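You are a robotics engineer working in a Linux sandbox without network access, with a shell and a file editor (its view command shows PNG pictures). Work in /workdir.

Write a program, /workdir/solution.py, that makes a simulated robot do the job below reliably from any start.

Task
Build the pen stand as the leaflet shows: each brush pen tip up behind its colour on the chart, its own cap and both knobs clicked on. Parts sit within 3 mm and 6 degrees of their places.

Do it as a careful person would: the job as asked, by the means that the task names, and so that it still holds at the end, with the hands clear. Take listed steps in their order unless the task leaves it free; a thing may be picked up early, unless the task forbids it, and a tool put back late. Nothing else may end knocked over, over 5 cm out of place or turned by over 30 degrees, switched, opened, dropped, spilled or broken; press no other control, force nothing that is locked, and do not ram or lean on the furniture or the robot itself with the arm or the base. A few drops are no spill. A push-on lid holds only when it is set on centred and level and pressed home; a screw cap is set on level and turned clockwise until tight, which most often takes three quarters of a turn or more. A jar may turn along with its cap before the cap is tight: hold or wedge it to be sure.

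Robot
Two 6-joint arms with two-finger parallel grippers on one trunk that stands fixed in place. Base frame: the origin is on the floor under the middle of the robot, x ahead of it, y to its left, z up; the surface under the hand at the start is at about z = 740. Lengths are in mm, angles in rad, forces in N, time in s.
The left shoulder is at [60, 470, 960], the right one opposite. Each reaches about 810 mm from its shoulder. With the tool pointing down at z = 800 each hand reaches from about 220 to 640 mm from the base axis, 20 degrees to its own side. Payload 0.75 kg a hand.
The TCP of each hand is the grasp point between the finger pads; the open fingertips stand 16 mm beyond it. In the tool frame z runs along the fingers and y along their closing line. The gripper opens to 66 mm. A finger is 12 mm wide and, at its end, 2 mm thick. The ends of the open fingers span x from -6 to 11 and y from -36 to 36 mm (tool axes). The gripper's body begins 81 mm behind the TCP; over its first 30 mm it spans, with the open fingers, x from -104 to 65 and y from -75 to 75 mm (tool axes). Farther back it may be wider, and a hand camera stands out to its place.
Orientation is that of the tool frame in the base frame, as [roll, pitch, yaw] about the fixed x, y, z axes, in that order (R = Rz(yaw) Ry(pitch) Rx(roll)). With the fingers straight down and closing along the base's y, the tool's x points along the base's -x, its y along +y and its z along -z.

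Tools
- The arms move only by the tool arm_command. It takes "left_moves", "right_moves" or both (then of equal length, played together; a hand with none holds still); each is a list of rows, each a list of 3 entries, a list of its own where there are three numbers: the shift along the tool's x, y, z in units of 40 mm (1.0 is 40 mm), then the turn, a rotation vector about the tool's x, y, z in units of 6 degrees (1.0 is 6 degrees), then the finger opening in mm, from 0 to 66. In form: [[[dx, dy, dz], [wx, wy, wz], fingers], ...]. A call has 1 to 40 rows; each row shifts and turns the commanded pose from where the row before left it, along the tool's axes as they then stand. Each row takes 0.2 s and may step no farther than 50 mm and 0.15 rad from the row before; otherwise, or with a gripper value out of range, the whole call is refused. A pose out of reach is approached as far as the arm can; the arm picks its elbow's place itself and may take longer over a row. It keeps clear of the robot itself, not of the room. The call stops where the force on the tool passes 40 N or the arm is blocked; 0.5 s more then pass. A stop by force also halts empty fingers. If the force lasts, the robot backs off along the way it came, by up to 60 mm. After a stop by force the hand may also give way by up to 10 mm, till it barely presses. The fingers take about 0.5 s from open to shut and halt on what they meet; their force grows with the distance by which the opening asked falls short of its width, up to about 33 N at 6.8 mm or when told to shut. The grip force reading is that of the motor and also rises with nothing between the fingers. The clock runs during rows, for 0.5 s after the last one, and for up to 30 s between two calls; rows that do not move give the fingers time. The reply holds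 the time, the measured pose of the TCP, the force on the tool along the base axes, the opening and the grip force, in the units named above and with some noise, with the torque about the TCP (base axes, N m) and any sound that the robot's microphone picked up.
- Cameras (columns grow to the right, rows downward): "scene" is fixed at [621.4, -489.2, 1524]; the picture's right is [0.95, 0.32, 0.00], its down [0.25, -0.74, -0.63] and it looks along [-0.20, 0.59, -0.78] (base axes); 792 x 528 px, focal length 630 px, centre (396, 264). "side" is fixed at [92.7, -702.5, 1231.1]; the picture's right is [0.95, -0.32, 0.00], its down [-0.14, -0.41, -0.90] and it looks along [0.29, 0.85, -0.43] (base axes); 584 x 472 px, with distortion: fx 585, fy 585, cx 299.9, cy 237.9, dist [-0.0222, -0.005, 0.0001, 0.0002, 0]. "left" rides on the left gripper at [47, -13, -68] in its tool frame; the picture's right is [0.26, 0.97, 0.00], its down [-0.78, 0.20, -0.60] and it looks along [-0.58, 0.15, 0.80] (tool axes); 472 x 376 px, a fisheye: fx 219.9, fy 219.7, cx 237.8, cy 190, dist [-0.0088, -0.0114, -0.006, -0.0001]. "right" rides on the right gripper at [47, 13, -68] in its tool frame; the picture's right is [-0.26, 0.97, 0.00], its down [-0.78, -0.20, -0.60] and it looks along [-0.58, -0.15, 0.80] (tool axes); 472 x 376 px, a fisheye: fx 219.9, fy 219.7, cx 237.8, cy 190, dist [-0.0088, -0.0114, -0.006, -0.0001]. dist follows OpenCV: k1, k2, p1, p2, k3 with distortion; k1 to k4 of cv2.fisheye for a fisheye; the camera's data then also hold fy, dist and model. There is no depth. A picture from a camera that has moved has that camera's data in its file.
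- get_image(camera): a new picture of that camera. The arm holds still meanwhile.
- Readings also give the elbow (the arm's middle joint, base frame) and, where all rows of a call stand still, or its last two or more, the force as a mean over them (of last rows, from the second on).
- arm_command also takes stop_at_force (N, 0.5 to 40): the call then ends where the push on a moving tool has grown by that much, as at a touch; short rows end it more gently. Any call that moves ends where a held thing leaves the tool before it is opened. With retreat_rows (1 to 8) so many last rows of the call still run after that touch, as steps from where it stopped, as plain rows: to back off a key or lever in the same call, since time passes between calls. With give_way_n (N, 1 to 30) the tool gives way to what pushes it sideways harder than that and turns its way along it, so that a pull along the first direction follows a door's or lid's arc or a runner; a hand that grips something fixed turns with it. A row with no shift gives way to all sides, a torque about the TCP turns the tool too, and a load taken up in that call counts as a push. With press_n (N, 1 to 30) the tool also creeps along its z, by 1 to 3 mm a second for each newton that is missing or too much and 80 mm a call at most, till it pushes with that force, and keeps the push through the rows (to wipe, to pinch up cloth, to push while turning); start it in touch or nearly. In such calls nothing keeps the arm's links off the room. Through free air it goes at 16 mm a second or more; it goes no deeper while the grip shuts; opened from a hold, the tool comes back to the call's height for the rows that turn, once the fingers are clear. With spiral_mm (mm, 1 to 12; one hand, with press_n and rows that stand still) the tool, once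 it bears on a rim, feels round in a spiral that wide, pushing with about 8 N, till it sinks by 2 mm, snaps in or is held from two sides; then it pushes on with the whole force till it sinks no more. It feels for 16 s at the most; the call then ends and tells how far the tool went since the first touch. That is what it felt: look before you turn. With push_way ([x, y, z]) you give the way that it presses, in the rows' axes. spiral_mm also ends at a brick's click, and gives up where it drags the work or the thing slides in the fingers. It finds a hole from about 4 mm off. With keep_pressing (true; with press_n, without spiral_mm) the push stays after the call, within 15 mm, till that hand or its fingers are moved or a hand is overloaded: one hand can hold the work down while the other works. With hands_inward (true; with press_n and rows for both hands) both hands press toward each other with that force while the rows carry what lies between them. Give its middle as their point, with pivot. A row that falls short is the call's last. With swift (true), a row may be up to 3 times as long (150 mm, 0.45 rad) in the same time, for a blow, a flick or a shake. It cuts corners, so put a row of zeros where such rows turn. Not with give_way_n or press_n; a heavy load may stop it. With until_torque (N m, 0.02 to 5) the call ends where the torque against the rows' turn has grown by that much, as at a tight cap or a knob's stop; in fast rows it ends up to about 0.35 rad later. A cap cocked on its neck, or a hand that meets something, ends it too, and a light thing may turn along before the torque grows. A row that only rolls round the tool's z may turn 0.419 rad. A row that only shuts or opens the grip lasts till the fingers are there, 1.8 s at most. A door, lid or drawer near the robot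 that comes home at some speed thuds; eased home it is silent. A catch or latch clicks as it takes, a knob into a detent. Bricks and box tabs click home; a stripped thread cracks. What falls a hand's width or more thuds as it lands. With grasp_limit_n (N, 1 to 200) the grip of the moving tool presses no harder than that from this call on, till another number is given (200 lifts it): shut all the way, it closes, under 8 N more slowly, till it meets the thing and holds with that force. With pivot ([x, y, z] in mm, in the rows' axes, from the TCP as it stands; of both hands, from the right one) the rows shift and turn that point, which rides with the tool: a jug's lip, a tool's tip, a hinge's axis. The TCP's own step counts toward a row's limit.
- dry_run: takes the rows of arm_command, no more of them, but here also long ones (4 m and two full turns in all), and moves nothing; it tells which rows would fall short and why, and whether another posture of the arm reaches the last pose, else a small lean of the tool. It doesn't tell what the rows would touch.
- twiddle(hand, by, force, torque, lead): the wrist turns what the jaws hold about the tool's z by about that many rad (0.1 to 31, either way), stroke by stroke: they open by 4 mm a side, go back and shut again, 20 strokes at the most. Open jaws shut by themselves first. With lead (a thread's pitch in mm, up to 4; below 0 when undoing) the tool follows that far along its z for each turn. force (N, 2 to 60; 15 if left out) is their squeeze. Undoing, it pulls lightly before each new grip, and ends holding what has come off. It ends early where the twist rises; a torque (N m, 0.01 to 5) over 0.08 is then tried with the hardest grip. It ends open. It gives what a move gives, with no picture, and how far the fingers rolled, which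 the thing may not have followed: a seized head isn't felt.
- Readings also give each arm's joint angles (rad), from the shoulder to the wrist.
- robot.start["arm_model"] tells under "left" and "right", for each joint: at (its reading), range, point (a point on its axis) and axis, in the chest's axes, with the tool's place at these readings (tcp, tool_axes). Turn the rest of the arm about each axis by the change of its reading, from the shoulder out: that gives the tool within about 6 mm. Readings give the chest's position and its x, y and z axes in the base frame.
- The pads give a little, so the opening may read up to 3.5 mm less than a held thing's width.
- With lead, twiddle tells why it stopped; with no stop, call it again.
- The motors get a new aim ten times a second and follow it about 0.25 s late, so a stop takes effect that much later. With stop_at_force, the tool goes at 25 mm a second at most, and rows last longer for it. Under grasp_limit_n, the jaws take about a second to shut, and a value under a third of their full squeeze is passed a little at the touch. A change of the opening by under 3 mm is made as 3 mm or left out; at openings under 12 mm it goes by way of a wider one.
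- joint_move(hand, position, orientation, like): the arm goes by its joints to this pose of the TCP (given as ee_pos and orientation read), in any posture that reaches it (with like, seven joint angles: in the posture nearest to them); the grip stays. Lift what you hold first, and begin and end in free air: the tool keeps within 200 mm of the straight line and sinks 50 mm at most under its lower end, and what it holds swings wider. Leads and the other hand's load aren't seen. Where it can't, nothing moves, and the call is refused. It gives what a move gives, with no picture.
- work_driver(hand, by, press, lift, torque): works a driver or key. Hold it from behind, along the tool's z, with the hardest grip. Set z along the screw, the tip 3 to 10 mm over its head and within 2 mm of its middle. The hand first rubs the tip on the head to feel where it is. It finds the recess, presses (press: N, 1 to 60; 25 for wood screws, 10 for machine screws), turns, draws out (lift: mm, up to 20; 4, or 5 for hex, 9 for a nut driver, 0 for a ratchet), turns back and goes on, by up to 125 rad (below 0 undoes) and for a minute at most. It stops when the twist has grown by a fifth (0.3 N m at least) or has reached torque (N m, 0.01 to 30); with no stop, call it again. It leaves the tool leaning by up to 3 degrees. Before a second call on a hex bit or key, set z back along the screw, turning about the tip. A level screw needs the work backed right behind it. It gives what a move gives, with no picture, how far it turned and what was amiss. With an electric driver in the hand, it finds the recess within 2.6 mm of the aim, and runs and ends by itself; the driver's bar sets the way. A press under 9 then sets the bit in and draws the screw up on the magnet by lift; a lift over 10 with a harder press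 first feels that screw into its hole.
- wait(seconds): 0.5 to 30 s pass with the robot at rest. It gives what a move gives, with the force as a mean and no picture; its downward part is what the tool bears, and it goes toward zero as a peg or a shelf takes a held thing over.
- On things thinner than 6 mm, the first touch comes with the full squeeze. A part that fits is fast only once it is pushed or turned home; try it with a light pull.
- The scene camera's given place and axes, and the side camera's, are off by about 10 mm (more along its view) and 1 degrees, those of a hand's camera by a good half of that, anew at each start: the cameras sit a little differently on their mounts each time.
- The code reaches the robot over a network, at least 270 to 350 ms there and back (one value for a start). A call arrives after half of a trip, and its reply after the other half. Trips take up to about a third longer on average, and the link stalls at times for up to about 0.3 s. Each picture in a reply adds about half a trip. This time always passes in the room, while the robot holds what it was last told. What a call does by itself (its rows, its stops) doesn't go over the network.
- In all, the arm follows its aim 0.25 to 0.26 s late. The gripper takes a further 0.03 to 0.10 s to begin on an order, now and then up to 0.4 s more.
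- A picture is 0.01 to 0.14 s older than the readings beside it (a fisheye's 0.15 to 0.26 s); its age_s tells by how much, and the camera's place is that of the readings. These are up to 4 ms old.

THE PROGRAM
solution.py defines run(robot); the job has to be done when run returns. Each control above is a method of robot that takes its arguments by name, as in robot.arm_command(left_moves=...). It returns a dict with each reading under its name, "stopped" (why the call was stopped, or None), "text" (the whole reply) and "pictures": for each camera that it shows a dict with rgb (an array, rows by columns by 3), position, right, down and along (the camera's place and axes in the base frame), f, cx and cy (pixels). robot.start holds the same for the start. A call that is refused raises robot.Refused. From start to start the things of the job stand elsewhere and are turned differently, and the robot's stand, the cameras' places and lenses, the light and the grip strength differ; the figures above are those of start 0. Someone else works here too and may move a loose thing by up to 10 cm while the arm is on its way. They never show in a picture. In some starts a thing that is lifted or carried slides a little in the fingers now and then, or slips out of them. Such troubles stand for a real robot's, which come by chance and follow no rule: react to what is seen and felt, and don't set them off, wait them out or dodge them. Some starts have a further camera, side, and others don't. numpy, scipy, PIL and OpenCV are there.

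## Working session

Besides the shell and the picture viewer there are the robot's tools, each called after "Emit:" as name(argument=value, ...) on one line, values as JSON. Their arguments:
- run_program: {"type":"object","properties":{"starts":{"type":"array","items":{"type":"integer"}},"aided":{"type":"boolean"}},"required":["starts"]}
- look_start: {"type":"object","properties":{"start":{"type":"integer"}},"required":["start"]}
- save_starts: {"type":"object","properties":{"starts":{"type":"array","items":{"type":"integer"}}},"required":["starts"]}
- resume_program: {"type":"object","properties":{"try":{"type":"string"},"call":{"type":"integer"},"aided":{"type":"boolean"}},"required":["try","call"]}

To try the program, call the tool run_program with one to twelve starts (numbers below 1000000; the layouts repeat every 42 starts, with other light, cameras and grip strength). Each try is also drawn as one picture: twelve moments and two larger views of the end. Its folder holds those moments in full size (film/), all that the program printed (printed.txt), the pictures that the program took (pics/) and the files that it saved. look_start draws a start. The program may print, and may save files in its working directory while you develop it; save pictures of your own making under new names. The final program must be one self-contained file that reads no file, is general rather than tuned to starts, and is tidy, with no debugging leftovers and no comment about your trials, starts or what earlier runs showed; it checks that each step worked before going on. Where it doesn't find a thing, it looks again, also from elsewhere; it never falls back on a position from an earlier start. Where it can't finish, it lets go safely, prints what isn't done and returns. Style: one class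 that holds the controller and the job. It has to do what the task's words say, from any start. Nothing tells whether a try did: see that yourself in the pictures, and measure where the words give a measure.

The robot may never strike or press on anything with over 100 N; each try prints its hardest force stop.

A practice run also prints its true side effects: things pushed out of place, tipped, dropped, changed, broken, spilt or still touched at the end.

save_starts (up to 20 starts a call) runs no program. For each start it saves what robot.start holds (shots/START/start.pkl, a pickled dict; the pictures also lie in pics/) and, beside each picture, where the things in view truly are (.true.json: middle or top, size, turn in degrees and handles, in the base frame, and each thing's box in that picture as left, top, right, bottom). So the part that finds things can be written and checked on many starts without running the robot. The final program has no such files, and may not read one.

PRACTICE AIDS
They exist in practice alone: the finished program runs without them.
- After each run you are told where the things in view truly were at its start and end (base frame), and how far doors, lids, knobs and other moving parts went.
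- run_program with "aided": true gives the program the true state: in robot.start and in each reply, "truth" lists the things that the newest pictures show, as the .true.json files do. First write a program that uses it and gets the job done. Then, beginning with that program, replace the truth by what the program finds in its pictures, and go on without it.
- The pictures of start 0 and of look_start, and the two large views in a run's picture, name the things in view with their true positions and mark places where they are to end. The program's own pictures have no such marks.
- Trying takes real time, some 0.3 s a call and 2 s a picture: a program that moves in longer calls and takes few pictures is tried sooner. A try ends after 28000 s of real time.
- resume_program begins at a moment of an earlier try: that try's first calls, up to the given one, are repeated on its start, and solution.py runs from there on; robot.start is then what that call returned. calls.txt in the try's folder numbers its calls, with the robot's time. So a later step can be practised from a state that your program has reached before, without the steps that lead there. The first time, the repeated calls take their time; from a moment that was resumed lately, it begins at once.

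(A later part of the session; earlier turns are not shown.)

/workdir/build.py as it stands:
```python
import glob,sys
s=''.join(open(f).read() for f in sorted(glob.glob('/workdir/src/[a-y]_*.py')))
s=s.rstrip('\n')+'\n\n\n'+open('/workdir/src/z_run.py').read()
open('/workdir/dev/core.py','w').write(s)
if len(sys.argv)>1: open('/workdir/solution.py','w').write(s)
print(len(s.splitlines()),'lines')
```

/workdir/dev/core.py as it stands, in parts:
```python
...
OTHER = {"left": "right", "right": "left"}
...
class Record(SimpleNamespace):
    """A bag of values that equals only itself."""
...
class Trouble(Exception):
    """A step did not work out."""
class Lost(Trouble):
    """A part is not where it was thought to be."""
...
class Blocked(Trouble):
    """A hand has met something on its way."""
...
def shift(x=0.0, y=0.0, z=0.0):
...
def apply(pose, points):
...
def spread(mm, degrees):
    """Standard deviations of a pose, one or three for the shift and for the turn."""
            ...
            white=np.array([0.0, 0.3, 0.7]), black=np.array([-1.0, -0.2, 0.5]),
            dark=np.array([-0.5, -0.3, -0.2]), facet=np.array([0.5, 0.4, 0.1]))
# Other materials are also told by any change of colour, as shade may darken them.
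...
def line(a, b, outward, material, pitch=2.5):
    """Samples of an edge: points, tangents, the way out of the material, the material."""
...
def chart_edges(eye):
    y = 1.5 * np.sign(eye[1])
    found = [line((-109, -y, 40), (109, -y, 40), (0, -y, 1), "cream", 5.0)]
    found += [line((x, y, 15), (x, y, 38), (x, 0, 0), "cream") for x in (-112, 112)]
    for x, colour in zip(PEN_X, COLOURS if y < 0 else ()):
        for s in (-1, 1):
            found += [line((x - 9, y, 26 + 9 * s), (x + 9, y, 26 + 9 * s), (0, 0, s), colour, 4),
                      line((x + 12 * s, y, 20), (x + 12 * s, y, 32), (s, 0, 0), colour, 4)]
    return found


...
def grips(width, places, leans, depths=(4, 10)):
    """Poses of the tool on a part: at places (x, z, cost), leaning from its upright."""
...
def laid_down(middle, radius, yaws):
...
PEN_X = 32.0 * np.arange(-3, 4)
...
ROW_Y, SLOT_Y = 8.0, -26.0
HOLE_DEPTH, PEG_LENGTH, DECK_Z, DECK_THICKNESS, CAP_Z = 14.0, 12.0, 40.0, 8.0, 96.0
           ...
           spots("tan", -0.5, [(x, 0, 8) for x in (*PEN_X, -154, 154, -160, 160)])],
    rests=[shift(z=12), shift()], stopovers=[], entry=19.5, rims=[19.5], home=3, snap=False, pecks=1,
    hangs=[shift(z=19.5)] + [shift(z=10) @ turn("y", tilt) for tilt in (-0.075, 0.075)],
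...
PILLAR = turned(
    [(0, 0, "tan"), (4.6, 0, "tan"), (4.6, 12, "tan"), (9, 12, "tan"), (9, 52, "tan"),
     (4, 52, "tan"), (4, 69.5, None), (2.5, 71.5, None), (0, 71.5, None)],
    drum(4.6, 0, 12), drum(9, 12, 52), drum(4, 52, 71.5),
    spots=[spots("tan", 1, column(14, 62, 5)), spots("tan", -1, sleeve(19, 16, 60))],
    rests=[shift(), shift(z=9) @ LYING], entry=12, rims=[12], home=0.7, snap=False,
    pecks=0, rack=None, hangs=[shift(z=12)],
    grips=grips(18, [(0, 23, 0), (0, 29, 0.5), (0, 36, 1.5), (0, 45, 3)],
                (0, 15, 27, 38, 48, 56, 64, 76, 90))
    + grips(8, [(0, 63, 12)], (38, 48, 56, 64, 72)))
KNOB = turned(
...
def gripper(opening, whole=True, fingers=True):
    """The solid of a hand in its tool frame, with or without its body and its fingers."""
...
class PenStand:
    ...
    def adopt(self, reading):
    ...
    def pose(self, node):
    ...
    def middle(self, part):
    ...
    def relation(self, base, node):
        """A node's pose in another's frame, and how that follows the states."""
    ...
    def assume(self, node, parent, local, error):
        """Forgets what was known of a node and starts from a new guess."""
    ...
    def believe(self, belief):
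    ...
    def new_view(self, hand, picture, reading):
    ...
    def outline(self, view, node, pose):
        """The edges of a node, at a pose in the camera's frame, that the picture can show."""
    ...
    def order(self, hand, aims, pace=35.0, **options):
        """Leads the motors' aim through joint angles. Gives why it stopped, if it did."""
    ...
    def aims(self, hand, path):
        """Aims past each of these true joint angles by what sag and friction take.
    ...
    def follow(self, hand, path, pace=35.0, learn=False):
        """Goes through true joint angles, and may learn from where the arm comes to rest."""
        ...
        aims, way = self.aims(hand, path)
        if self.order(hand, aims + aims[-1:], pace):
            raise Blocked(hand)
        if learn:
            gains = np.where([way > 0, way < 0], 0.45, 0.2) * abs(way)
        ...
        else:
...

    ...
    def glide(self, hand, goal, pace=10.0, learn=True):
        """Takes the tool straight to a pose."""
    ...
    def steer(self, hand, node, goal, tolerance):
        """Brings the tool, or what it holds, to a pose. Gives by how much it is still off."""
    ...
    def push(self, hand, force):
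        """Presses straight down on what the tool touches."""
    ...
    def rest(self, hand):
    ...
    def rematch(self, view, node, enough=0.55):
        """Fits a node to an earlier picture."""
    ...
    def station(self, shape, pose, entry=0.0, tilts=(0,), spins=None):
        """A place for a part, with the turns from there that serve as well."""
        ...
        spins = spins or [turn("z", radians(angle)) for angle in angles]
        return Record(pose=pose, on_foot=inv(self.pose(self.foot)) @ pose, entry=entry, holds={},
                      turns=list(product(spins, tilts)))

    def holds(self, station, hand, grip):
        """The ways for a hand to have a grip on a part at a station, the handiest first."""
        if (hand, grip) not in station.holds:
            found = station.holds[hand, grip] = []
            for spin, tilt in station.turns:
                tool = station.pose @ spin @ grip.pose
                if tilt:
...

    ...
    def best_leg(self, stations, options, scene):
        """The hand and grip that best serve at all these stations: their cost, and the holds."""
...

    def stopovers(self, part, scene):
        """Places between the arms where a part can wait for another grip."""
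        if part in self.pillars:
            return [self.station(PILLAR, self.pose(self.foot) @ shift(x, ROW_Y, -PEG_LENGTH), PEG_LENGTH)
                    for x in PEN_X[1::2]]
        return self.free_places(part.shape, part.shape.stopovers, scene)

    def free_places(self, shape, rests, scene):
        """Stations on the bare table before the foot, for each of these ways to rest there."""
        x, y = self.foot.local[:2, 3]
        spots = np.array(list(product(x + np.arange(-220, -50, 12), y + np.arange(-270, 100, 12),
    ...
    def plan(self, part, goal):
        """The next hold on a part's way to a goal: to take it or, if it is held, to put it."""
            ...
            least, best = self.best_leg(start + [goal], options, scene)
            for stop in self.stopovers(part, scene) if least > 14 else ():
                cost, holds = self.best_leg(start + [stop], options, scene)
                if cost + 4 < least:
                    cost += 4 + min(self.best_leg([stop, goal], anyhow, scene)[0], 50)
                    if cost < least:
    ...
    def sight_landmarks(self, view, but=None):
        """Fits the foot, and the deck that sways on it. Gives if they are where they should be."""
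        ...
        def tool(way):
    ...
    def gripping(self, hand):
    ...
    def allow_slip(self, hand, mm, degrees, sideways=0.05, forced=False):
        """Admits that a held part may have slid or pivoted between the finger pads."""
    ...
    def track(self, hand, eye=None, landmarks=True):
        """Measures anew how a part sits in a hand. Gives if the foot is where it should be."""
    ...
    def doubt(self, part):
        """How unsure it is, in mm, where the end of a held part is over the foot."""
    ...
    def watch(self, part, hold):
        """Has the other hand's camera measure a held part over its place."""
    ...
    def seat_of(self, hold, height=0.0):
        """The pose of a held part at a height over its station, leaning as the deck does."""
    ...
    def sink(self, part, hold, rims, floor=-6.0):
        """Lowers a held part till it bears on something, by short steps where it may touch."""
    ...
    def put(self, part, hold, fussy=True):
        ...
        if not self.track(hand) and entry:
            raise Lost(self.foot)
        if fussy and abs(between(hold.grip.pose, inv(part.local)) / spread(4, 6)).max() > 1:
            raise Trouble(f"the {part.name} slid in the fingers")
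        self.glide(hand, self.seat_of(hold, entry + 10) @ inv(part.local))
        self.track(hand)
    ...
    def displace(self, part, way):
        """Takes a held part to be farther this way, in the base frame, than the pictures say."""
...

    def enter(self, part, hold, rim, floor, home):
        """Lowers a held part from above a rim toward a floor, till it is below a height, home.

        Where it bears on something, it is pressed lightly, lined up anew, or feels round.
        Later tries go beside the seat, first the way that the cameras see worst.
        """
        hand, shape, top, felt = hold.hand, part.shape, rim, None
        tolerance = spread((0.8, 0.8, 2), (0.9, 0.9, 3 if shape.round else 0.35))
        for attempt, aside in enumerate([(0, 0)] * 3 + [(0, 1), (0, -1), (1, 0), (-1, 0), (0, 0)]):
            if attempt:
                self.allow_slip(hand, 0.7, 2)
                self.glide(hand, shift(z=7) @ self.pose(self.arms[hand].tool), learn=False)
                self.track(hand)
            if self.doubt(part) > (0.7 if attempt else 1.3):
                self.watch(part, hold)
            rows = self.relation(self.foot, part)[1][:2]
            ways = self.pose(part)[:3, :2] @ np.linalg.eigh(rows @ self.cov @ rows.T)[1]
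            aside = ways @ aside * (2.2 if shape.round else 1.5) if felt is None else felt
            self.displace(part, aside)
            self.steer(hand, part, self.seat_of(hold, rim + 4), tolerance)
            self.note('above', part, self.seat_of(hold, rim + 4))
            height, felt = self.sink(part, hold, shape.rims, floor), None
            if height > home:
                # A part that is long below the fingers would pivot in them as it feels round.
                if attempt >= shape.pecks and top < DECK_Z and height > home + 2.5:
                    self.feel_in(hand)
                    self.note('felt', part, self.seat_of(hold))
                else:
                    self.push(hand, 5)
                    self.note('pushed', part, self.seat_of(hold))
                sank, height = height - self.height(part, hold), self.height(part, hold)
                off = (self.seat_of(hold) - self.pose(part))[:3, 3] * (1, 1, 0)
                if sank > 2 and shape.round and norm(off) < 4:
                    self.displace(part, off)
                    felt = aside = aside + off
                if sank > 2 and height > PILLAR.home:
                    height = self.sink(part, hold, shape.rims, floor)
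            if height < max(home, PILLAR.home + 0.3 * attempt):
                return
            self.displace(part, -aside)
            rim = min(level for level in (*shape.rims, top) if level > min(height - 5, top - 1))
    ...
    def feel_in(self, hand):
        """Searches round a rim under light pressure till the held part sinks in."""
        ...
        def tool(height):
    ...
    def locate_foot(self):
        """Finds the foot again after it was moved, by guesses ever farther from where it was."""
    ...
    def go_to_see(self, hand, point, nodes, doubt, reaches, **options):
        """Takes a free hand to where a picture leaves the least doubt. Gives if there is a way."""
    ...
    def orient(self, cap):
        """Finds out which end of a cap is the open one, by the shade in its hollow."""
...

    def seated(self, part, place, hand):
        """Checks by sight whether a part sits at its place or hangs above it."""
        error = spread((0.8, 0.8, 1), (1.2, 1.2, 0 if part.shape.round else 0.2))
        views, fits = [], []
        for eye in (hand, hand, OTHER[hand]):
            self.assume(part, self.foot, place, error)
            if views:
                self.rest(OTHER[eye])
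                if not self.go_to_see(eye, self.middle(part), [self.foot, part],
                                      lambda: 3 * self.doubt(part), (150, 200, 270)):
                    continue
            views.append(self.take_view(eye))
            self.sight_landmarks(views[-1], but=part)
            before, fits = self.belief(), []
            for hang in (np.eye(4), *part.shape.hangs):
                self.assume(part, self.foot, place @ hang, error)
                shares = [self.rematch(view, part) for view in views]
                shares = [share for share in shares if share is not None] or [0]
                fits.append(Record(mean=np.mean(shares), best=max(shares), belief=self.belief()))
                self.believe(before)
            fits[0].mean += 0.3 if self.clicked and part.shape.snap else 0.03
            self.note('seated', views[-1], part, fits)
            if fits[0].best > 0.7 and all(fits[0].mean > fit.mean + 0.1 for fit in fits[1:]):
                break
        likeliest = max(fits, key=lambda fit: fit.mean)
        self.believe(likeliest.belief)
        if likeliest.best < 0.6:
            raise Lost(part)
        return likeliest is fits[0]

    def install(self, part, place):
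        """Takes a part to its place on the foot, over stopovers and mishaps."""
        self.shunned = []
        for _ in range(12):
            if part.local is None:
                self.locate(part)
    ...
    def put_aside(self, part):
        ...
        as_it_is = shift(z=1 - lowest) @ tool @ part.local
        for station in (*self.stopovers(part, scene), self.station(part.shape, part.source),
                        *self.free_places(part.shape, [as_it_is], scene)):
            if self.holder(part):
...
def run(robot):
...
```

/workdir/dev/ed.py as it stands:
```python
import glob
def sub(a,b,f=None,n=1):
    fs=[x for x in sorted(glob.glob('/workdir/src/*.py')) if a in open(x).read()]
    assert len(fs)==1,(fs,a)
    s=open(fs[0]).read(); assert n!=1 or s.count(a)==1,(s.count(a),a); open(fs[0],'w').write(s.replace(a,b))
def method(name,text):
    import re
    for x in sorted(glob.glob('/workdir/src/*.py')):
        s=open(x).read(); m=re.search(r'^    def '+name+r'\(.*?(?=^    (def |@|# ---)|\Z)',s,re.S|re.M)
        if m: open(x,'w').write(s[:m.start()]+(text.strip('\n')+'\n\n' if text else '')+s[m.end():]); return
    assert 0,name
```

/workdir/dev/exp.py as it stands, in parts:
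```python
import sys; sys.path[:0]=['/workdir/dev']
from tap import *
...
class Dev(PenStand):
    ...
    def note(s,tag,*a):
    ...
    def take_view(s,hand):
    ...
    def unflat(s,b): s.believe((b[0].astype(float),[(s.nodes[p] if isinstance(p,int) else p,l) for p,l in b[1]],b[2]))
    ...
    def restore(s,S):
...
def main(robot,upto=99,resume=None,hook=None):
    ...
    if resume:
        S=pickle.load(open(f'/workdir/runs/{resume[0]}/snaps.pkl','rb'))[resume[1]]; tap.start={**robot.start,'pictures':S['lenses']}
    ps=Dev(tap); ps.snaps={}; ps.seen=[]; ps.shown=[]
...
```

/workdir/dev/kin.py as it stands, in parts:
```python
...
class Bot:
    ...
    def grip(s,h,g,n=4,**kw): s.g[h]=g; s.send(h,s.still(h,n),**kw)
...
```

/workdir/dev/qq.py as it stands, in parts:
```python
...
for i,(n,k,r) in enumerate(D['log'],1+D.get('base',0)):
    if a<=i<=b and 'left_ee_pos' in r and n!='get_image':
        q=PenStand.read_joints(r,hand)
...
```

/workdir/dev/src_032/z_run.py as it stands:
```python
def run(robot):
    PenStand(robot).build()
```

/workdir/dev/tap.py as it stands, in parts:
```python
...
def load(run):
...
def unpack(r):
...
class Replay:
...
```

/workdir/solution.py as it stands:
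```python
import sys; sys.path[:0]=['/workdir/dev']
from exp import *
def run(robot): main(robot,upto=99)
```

```bash
cd /workdir && cat > /tmp/e.py <<'E'
import sys; sys.path[:0]=['/workdir/dev']
from ed import *
method('enter','''
    def enter(self, part, hold, rim, floor, home):
        """Lowers a held part from above a rim toward a floor, till it is below a height, home.

        Where it bears on something, it is pressed lightly, lined up anew, or feels round.
        Later tries go beside the seat, first the way that the cameras see worst.
        """
        hand, shape, top = hold.hand, part.shape, rim
        tolerance = spread((0.8, 0.8, 2), (0.9, 0.9, 3 if shape.round else 0.35))

        def inside():
            return shape.round and self.height(part, hold) < min(shape.rims) - 2.5

        def off_seat():
            return (self.seat_of(hold) - self.pose(part))[:3, 3] * (1, 1, 0)

        for attempt, aside in enumerate([(0, 0)] * 3 + [(0, 1), (0, -1), (1, 0), (-1, 0), (0, 0)]):
            if attempt:
                self.allow_slip(hand, 0.7, 2)
                self.glide(hand, shift(z=6) @ self.pose(self.arms[hand].tool), learn=False)
                self.track(hand)
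                if self.too_low(hold.station, inv(part.local)):
                    raise Trouble(f"the {part.name} slid in the fingers")
            if self.doubt(part) > (0.7 if attempt else 1.3):
                self.watch(part, hold)
            if inside():
                aside, rim = off_seat(), 1
            else:
                rows = self.relation(self.foot, part)[1][:2]
                ways = self.pose(part)[:3, :2] @ np.linalg.eigh(rows @ self.cov @ rows.T)[1]
                aside = ways @ aside * (2.2 if shape.round else 1.5)
            self.displace(part, aside)
            self.steer(hand, part, self.seat_of(hold, rim + 4), tolerance)
            self.note('above', part, self.seat_of(hold, rim + 4))
            height, enough = self.sink(part, hold, shape.rims, floor), home + attempt * shape.leeway
            if height > enough:
                # A part that is long below the fingers would pivot in them as it feels round.
                if attempt >= shape.pecks and top < DECK_Z and not inside():
                    self.feel_in(hand)
                    self.note('felt', part, self.seat_of(hold))
                    if shape is PILLAR and attempt < 6:
                        enough = -np.inf  # it may be wedged, and would jump when let go
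                else:
                    self.push(hand, 5)
                    self.note('pushed', part, self.seat_of(hold))
                sank, height = height - self.height(part, hold), self.height(part, hold)
                if sank > 2 and shape is not PILLAR:
                    self.displace(part, off_seat() * shape.round * (norm(off_seat()) < 4))
                    height = self.sink(part, hold, shape.rims, floor)
            if height < enough:
                return
            self.displace(part, -aside)
            rim = min(level for level in (*shape.rims, top) if level > min(height - 5, top - 1))
        raise Trouble(f"the {part.name} does not go in")
'''.replace("home + attempt * shape.leeway","max(home, 0.3 + attempt / 5)"))
sub("rims=[12], home=0.7, snap=False,\n    pecks=0, rack=None, hangs=[shift(z=12)],\n    grips=grips(18, [(0, 23, 0), (0, 29, 0.5), (0, 36, 1.5), (0, 45, 3)],\n                (0, 15, 27, 38, 48, 56, 64, 76, 90))\n",
    "rims=[12], home=0.5, snap=False,\n    pecks=0, rack=None, hangs=[shift(z=12)],\n    stopovers=[shift()] + laid_down(35, 9, (-90, 90, 180)),\n    grips=grips(18, [(0, 26, 0), (0, 31, 0.5), (0, 37, 1.5), (0, 45, 3)],\n                (0, 15, 27, 38, 48, 56, 64, 76, 90))\n    + grips(18, [(0, 22, 1), (0, 30, 0)], (110, 125, 140), (8,))\n")
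sub('''        return Record(pose=pose, on_foot=inv(self.pose(self.foot)) @ pose, entry=entry, holds={},
                      turns=list(product(spins, tilts)))
''','''        return Record(pose=pose, on_foot=inv(self.pose(self.foot)) @ pose, entry=entry, holds={},
                      shape=shape, turns=list(product(spins, tilts)))

    @staticmethod
    def too_low(station, grip_pose):
        """Whether the fingers on a pillar would reach the foot before its shoulder does."""
        return (station.shape is PILLAR and station.entry and station.pose[2, 2] > 0.9
                and apply(grip_pose, gripper(18, False).cloud)[:, 2].min() < PEG_LENGTH + 0.5)
''')
sub("            for spin, tilt in station.turns:","            for spin, tilt in () if self.too_low(station, grip.pose) else station.turns:")
method('stopovers','''
    def stopovers(self, part, scene):
        """Places between the arms where a part can wait for another grip, with what that costs."""
        stops = [(station, 4) for station in self.free_places(part.shape, part.shape.stopovers, scene)]
        if part in self.pillars:
            holes = [self.pose(self.foot) @ shift(x, ROW_Y, -PEG_LENGTH) for x in PEN_X[1::2]]
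            return ([(self.station(PILLAR, hole, PEG_LENGTH), 4) for hole in holes]
                    + [(station, 12) for station, _ in stops])
        return stops
''')
sub('''            for stop in self.stopovers(part, scene) if least > 14 else ():
                cost, holds = self.best_leg(start + [stop], options, scene)
                if cost + 4 < least:
                    cost += 4 + min(''','''            for stop, toll in self.stopovers(part, scene) if least > 14 else ():
                if toll + 4 > least:
                    break
                cost, holds = self.best_leg(start + [stop], options, scene)
                if cost + toll < least:
                    cost += toll + min(''')
sub('''        for station in (*self.stopovers(part, scene), self.station(part.shape, part.source),
''','''        for station in (*self.free_places(part.shape, part.shape.stopovers, scene),
                        self.station(part.shape, part.source),
''')
sub('''            raise Lost(self.foot)
        if fussy''','''            raise Lost(self.foot)
        if entry and part in self.caps and part.odds < 1:
            self.orient(part)
        if fussy''')
# chart
sub('''    y = 1.5 * np.sign(eye[1])
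    found = [line((-109, -y, 40), (109, -y, 40), (0, -y, 1), "cream", 5.0)]
    found += [line((x, y, 15), (x, y, 38), (x, 0, 0), "cream") for x in (-112, 112)]
''','''    y, card = 1.5 * np.sign(eye[1]), "card" if eye[1] > 40 else "cream"
    found = [line((-109, -y, 40), (109, -y, 40), (0, -y, 1), card, 5.0)]
    found += [line((x, y, 15), (x, y, 38), (x, 0, 0), card) for x in (-112, 112)]
''')
sub('''facet=np.array([0.5, 0.4, 0.1]))''','''facet=np.array([0.5, 0.4, 0.1]),
            card=np.array([0.5, 0.4, 0.1]))''')
method('seated','''
    def seated(self, part, place, hand):
        """Checks by sight whether a part sits at its place or hangs above it."""
        error = spread((0.8, 0.8, 1), (1.2, 1.2, 0 if part.shape.round else 0.2))
        if part is self.chart:
            error = spread((1.2, 0.6, 0.4), (1.5, 0.2, 0.2))
        views, weights, fits = [], [], []
        for eye in (hand, hand, OTHER[hand]):
            self.assume(part, self.foot, place, error)
            if views:
                self.rest(OTHER[eye])
                if not self.go_to_see(eye, self.middle(part), [self.foot, part],
                                      lambda: 3 * self.doubt(part), (150, 200, 270)):
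                    continue
            views.append(self.take_view(eye))
            self.sight_landmarks(views[-1], but=part)
            edges = self.outline(views[-1], part, self.relation(self.arms[eye].camera, part)[0])
            weights.append(len(edges.points) if edges else 1)
            before, fits = self.belief(), []
            for hang in (np.eye(4), *part.shape.hangs):
                self.assume(part, self.foot, place @ hang, error)
                shares = [self.rematch(view, part) or 0 for view in views]
                fits.append(Record(mean=np.average(shares, weights=weights), best=max(shares),
                                   belief=self.belief()))
                self.believe(before)
            fits[0].mean += 0.3 if self.clicked and part.shape.snap else 0.03
            self.note('seated', views[-1], part, fits)
            if fits[0].best > 0.7 and all(fits[0].mean > fit.mean + 0.1 for fit in fits[1:]):
                break
        likeliest = max(fits, key=lambda fit: fit.mean)
        self.believe(likeliest.belief)
        if likeliest.best < 0.6:
            raise Lost(part)
        return likeliest is fits[0]
''')
E
python3 /tmp/e.py; python3 build.py; cat > dev/seatre.py <<'E'
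import sys,re,glob; sys.path[:0]=['/workdir/dev']
from exp import *
def one(run,name):
    L=[l for l in open(f'/workdir/runs/{run}/notes.txt') if re.search(r'seated . '+name,l)]
    if not L: return
    D=load(run); ps=Dev(Replay(D)); ps.seen=[]; ps.shown=[]; seen={n:(h,b,w) for n,h,b,w in D['seen']}
    views=[]; last=-99
    for l in L:
        n=int(l[1:l.index(']')]); h,b,w=seen[n]
        if n-last>6: views=[]; weights=[]
        last=n; ps.unflat(b)
        for a in ps.arms.values(): a.holds=None
        rd=[r for _,_,r in D['log'][:n] if 'left_ee_pos' in r][-1]; ps.reading=rd; ps.adopt(rd)
        views.append(ps.new_view(h,unpack(D['log'][n-1][2])['pictures'][h],rd))
        part=ps.chart; place=shift(0,SLOT_Y,-HOLE_DEPTH); error=spread((1.2, 0.6, 0.4), (1.5, 0.2, 0.2))
        ps.assume(part,ps.foot,place,error); ps.sight_landmarks(views[-1],but=part)
        e=ps.outline(views[-1],part,ps.relation(ps.arms[h].camera,part)[0]); weights.append(len(e.points) if e else 1)
        before=ps.belief(); out=[]
        for hang in (np.eye(4),*part.shape.hangs):
            ps.assume(part,ps.foot,place@hang,error); sh=[ps.rematch(v,part) or 0 for v in views]; out.append(f'{np.average(sh,weights=weights):.2f}'+str(np.round(sh,2))); ps.believe(before)
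        print(run[:3]+run[9:],n,h[0],weights,*out,'|',*re.findall(r'chart (.*?) False true \[.*, (\d+)\] (t\d+)',l)[0])
for r in sys.argv[1:]: one(r,'chart')
E
python3 dev/seatre.py 033_start3 033_start4 033_start1 033_start2 033_start7 033_start13 027_start0 027_start15 027_start24 027_start35 027_start9 2>&1 | cut -c1-170
```

```text
2117 lines
0333 377 l [118] 0.98[0.98] 0.96[0.96] 0.98[0.98] | 1.01 0.98 0.99 777 t4
0333 380 l [118, 54] 0.81[0.99 0.41] 0.77[0.97 0.34] 0.99[0.98 1.  ] | 0.57 0.55 0.49 777 t4
0333 383 r [118, 54, 152] 0.61[0.99 0.41 0.4 ] 0.57[0.97 0.34 0.35] 0.93[0.98 1.   0.86] | 0.68 0.71 0.62 777 t4
0333 415 r [14] 0.50[0.5] 0.64[0.64] 0.30[0.3] | 0.53 0.57 0.15 770 t0
0333 418 r [14, 152] 0.83[0.5  0.86] 0.57[0.64 0.57] 0.47[0.34 0.48] | 0.68 0.68 0.54 770 t0
0333 421 l [14, 152, 54] 0.85[0.43 0.86 0.94] 0.58[0.57 0.53 0.74] 0.49[0.19 0.43 0.71] | 0.60 0.65 0.26 770 t0
0333 454 l [152] 0.96[0.96] 0.92[0.92] 0.94[0.94] | 0.74 0.79 0.70 770 t0
0333 457 l [152, 54] 0.74[0.69 0.89] 0.70[0.8 0.4] 0.66[0.69 0.59] | 0.50 0.63 0.50 770 t0
0333 460 r [152, 54, 152] 0.79[0.7  0.89 0.85] 0.60[0.8  0.43 0.46] 0.56[0.69 0.54 0.44] | 0.67 0.71 0.50 770 t0
0333 488 l [60] 0.94[0.94] 0.90[0.9] 0.89[0.89] | 0.97 0.91 0.94 770 t2
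0333 491 l [60, 54] 0.93[0.94 0.93] 0.75[0.89 0.59] 0.76[0.89 0.61] | 0.63 0.60 0.60 770 t2
0333 494 r [60, 54, 152] 0.88[0.94 0.94 0.84] 0.65[0.9  0.59 0.58] 0.58[0.89 0.54 0.46] | 0.70 0.59 0.71 770 t2
0334 237 l [27] 1.00[1.] 1.00[1.] 0.90[0.9] | 1.03 0.97 0.97 770 t2
0334 240 l [27, 152] 0.94[1.   0.93] 0.51[1.   0.42] 0.58[0.9  0.52] | 0.98 0.75 0.95 770 t2
0334 243 r [27, 152, 145] 0.94[1.   0.93 0.95] 0.51[1.   0.42 0.51] 0.54[0.9  0.51 0.5 ] | 0.97 0.82 0.95 770 t2
0331 234 l [33] 1.00[1.] 1.00[1.] 0.52[0.52] | 1.03 1.00 0.97 770 t0
0331 237 l [33, 145] 0.86[1.   0.83] 0.50[1.   0.39] 0.39[0.55 0.35] | 0.94 0.91 0.89 770 t0
0331 240 r [33, 145, 145] 0.84[1.   0.82 0.84] 0.43[1.   0.39 0.33] 0.37[0.55 0.35 0.36] | 0.92 0.88 0.87 770 t0
0332 265 l [67] 1.00[1.] 0.89[0.89] 0.92[0.92] | 1.03 0.94 0.95 770 t2
0332 268 l [67, 152] 0.92[1.   0.89] 0.60[0.9  0.46] 0.66[0.92 0.54] | 0.97 0.90 0.92 770 t2
0332 271 r [67, 152, 142] 0.91[1.   0.89 0.88] 0.53[0.91 0.47 0.41] 0.61[0.94 0.54 0.53] | 0.95 0.89 0.91 770 t2
0337 256 l [33] 0.91[0.91] 0.91[0.91] 0.48[0.48] | 0.94 0.91 0.53 770 t0
0337 259 l [33, 152] 0.89[0.91 0.89] 0.52[0.91 0.44] 0.53[0.48 0.54] | 0.93 0.72 0.70 770 t0
03313 279 l [26] 1.00[1.] 0.96[0.96] 0.48[0.48] | 0.99 0.96 0.48 770 t0
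03313 282 l [26, 150] 0.86[1.   0.84] 0.44[0.96 0.35] 0.44[0.48 0.43] | 0.95 0.90 0.66 770 t0
03313 285 r [26, 150, 152] 0.87[1.   0.84 0.88] 0.43[1.   0.34 0.43] 0.49[0.48 0.44 0.54] | 0.94 0.89 0.73 770 t0
0270 283 l [30] 1.00[1.] 1.00[1.] 0.50[0.5] | 1.03 1.00 0.97 770 t0
0270 286 l [30, 119] 0.94[1.   0.92] 0.63[1.   0.54] 0.54[0.52 0.54] | 0.99 0.96 0.95 770 t0
0270 289 r [30, 119, 132] 0.91[1.   0.92 0.87] 0.53[1.   0.54 0.4 ] 0.51[0.82 0.54 0.42] | 0.96 0.93 0.93 770 t0
02715 262 l [64] 0.87[0.87] 0.78[0.78] 0.75[0.75] | 0.92 0.82 0.89 770 t0
02715 265 l [64, 152] 0.84[0.85 0.83] 0.49[0.8  0.36] 0.52[0.73 0.43] | 0.87 0.83 0.86 770 t0
02715 268 r [64, 152, 151] 0.84[0.88 0.83 0.82] 0.46[0.8  0.36 0.42] 0.53[0.76 0.42 0.54] | 0.86 0.83 0.85 770 t0
02724 337 l [133] 0.68[0.68] 0.68[0.68] 0.66[0.66] | 0.73 0.70 0.67 770 t0
02724 340 l [133, 149] 0.79[0.69 0.89] 0.56[0.68 0.45] 0.43[0.51 0.36] | 0.79 0.80 0.71 770 t0
02724 343 r [133, 149, 139] 0.85[0.67 0.89 0.99] 0.53[0.68 0.45 0.49] 0.52[0.61 0.43 0.54] | 0.86 0.86 0.80 770 t0
02724 372 l [16] 0.98[0.98] 0.81[0.81] 1.00[1.] | 1.03 0.81 1.00 770 t1
02724 375 l [16, 149] 0.89[1.   0.88] 0.38[0.64 0.35] 0.41[1.   0.35] | 0.97 0.63 0.94 770 t1
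02724 378 r [16, 149, 138] 0.93[1.   0.88 0.98] 0.47[0.81 0.38 0.53] 0.47[1.   0.35 0.54] | 0.98 0.75 0.95 770 t1
02735 282 l [125] 0.77[0.77] 0.70[0.7] 0.79[0.79] | 0.80 0.72 0.80 770 t2
02735 285 l [125, 122] 0.82[0.77 0.86] 0.59[0.69 0.49] 0.63[0.79 0.46] | 0.84 0.80 0.83 770 t2
02735 288 r [125, 122, 142] 0.82[0.77 0.84 0.86] 0.50[0.69 0.48 0.36] 0.54[0.78 0.46 0.4 ] | 0.85 0.81 0.83 770 t2
0279 312 l [34] 0.76[0.76] 0.79[0.79] 0.52[0.52] | 0.82 0.76 0.52 770 t0
0279 315 l [34, 151] 0.85[0.79 0.86] 0.47[0.79 0.39] 0.45[0.52 0.43] | 0.86 0.65 0.53 770 t0
```

```bash
cd /workdir && cat > dev/margins.py <<'E'
import sys,re,glob,collections,numpy as np
R=collections.defaultdict(list)
for d in sorted(sum((glob.glob(f'/workdir/runs/{p}_*/notes.txt') for p in sys.argv[1:]),[])):
    L=open(d).read().splitlines(); k=0
    for i,l in enumerate(L):
        m=re.search(r'seated . (?:\w+ )??(pillar|deck|knob|pen|cap|chart) ([\d. ]+) (True|False)',l)
        if m:
            k+=1
            if i+1==len(L) or 'seated' not in L[i+1]:
                v=[float(x) for x in m[2].split()]; R[m[1]].append((round(v[0]-max(v[1:]),2),v[0],k,m[3][0],d[14:17]+d[23:].split('/')[0]+l.split()[0])); k=0
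for p,v in R.items():
    v.sort(); print(p,len(v),'views',np.bincount([x[2] for x in v])[1:],'median',v[len(v)//2][0],'low:',*[f'{a}/{b}{c}:{d}' for a,b,_,c,d in v[:6]])
E
python3 dev/margins.py 033 027
```

```text
pillar 31 views [24  0  7] median 0.41 low: -0.04/0.13F:03319[135] -0.02/0.35F:02719[157] 0.03/1.03F:0270[135] 0.03/1.03F:02735[139] 0.03/1.03F:0273[139] 0.04/0.98F:02719[125]
deck 13 views [9 2 2] median 0.43 low: 0.03/1.01F:02735[174] 0.25/0.67F:0274[158] 0.26/0.74F:0334[139] 0.4/0.94F:02715[146] 0.4/0.94F:03313[137] 0.41/0.95F:0273[163]
knob 30 views [26  0  4] median 0.3 low: -0.08/0.32F:0273[250] -0.07/0.34F:0273[228] 0.04/1.03F:0279[272] 0.17/1.02F:03313[200] 0.3/1.26T:02715[203] 0.3/1.28T:0270[208]
chart 18 views [ 0  2 16] median 0.02 low: -0.05/0.57F:0273[333] -0.05/0.6F:0333[421] -0.04/0.67F:0333[460] -0.03/0.68F:0333[383] -0.01/0.7F:0333[494] 0.0/0.86F:02724[343]
pen 83 views [83] median 0.45 low: 0.26/0.82F:0270[510] 0.26/0.94F:0333[824] 0.28/0.82F:0270[410] 0.31/0.85F:0333[730] 0.31/0.91F:0333[688] 0.32/0.8F:02735[370]
cap 85 views [81  2  2] median 0.52 low: 0.08/0.34F:0274[837] 0.27/1.06T:0274[918] 0.28/1.2T:03313[571] 0.29/1.15T:0337[566] 0.29/1.23T:0270[538] 0.29/1.23T:0270[657]
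```

```bash
cd /workdir && cat > /tmp/p9b.py <<'E'
import sys; sys.path[:0]=['/workdir/dev']
from exp import *
D=load('033_start9'); ps=Dev(Replay(D)); ps.seen=[]; ps.shown=[]
S=pickle.load(open('runs/033_start9/snaps.pkl','rb')); k=ps.restore(S[max(S)]); p,place=ps.todo[k]; t=time.time()
for _ in range(4):
    goal=ps.station(p.shape,ps.foot.local@place,p.shape.entry)
    h=ps.plan(p,goal); arm=ps.arms[h.hand]; arm.holds=p; arm.grip=h.grip; p.parent=arm.tool; p.local=inv(h.grip.pose)
    g=ps.plan(p,goal); arm.holds=None; p.parent=None; p.local=g.station.pose@g.spin
    print(h.hand,np.degrees(np.arccos(-h.grip.pose[2,2])).round(),h.tool[:3,2].round(2),h.tool[:3,3].round(),round(h.cost,1),h.gape,'->',g.station.pose[:3,2:].T.round(1).tolist(),round(g.cost,1),round(time.time()-t))
    if g.station is goal: break
E
python3 /tmp/p9b.py; timeout 500 python3 dev/plantest.py 9 19 13 33
```

```text
right 110.0 [-0.15 -0.31 -0.94] [ 552. -424.  756.] 3.4 16 -> [[-1.0, 0.0, 0.0], [356.0, 1.7, 749.0]] 2.9 23
right 56.0 [ 0.56 -0.   -0.83] [315.   2. 759.] 2.2 16 -> [[0.0, -0.0, 1.0], [535.3, -157.2, 752.1]] 3.5 27
9 x513 133s | L48:19 ~R48 | R27 | R43 R0 | L8 | L68 L60 L68 L68 L68 R90 L90>R68 | L27 R38 R27 ~R48 R27 R15 ~R56
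19 x565 76s | R48>L27 R38 | L36 | R15>L15 R35 | L8 | L78 L78 L78 L90 L78 L78 L90 | L27 L48 ~L90 R64 ~R76 L38 R38
13 x514 96s | L38 R56:18 | L18 | R25>L0 R25 | L0 | L78 L53 L78 L53 L53 L78 L78 | ~L90 L27 L15 ~R64:12 L15 L27 L27
33 x404 111s | L27 R48 | R9 | R35 R0 | L0 | L68 L53 L68 L60 L60 L68 L68 | R27 ~R48 R27 R15 ~R90s:22 R15 R15
```

```bash
cd /workdir && cat > /tmp/e.py <<'E'
import sys; sys.path[:0]=['/workdir/dev']
from ed import *
sub("def seated(self, part, place, hand):","def seated(self, part, place, hand, foot_in_doubt=True):")
sub('''            self.sight_landmarks(views[-1], but=part)
            edges =''','''            if not self.sight_landmarks(views[-1], but=part) and foot_in_doubt and len(views) > 1:
                self.locate_foot()
                return self.seated(part, place, hand, False)
            edges =''')
sub("else 0.03\n","else 0.07\n")
sub("fit.mean + 0.1 for fit in fits[1:]","fit.mean + 0.15 for fit in fits[1:]")
sub('''        if self.order(hand, aims + aims[-1:], pace):
            raise Blocked(hand)
''','''        if self.order(hand, aims + aims[-1:], pace):
            raise Lost(arm.holds) if arm.holds and not self.gripping(hand) else Blocked(hand)
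''')
E
python3 /tmp/e.py; python3 build.py; python3 -m pyflakes dev/core.py 2>&1 | head
```

```text
2119 lines
python3.13: No module named pyflakes
```

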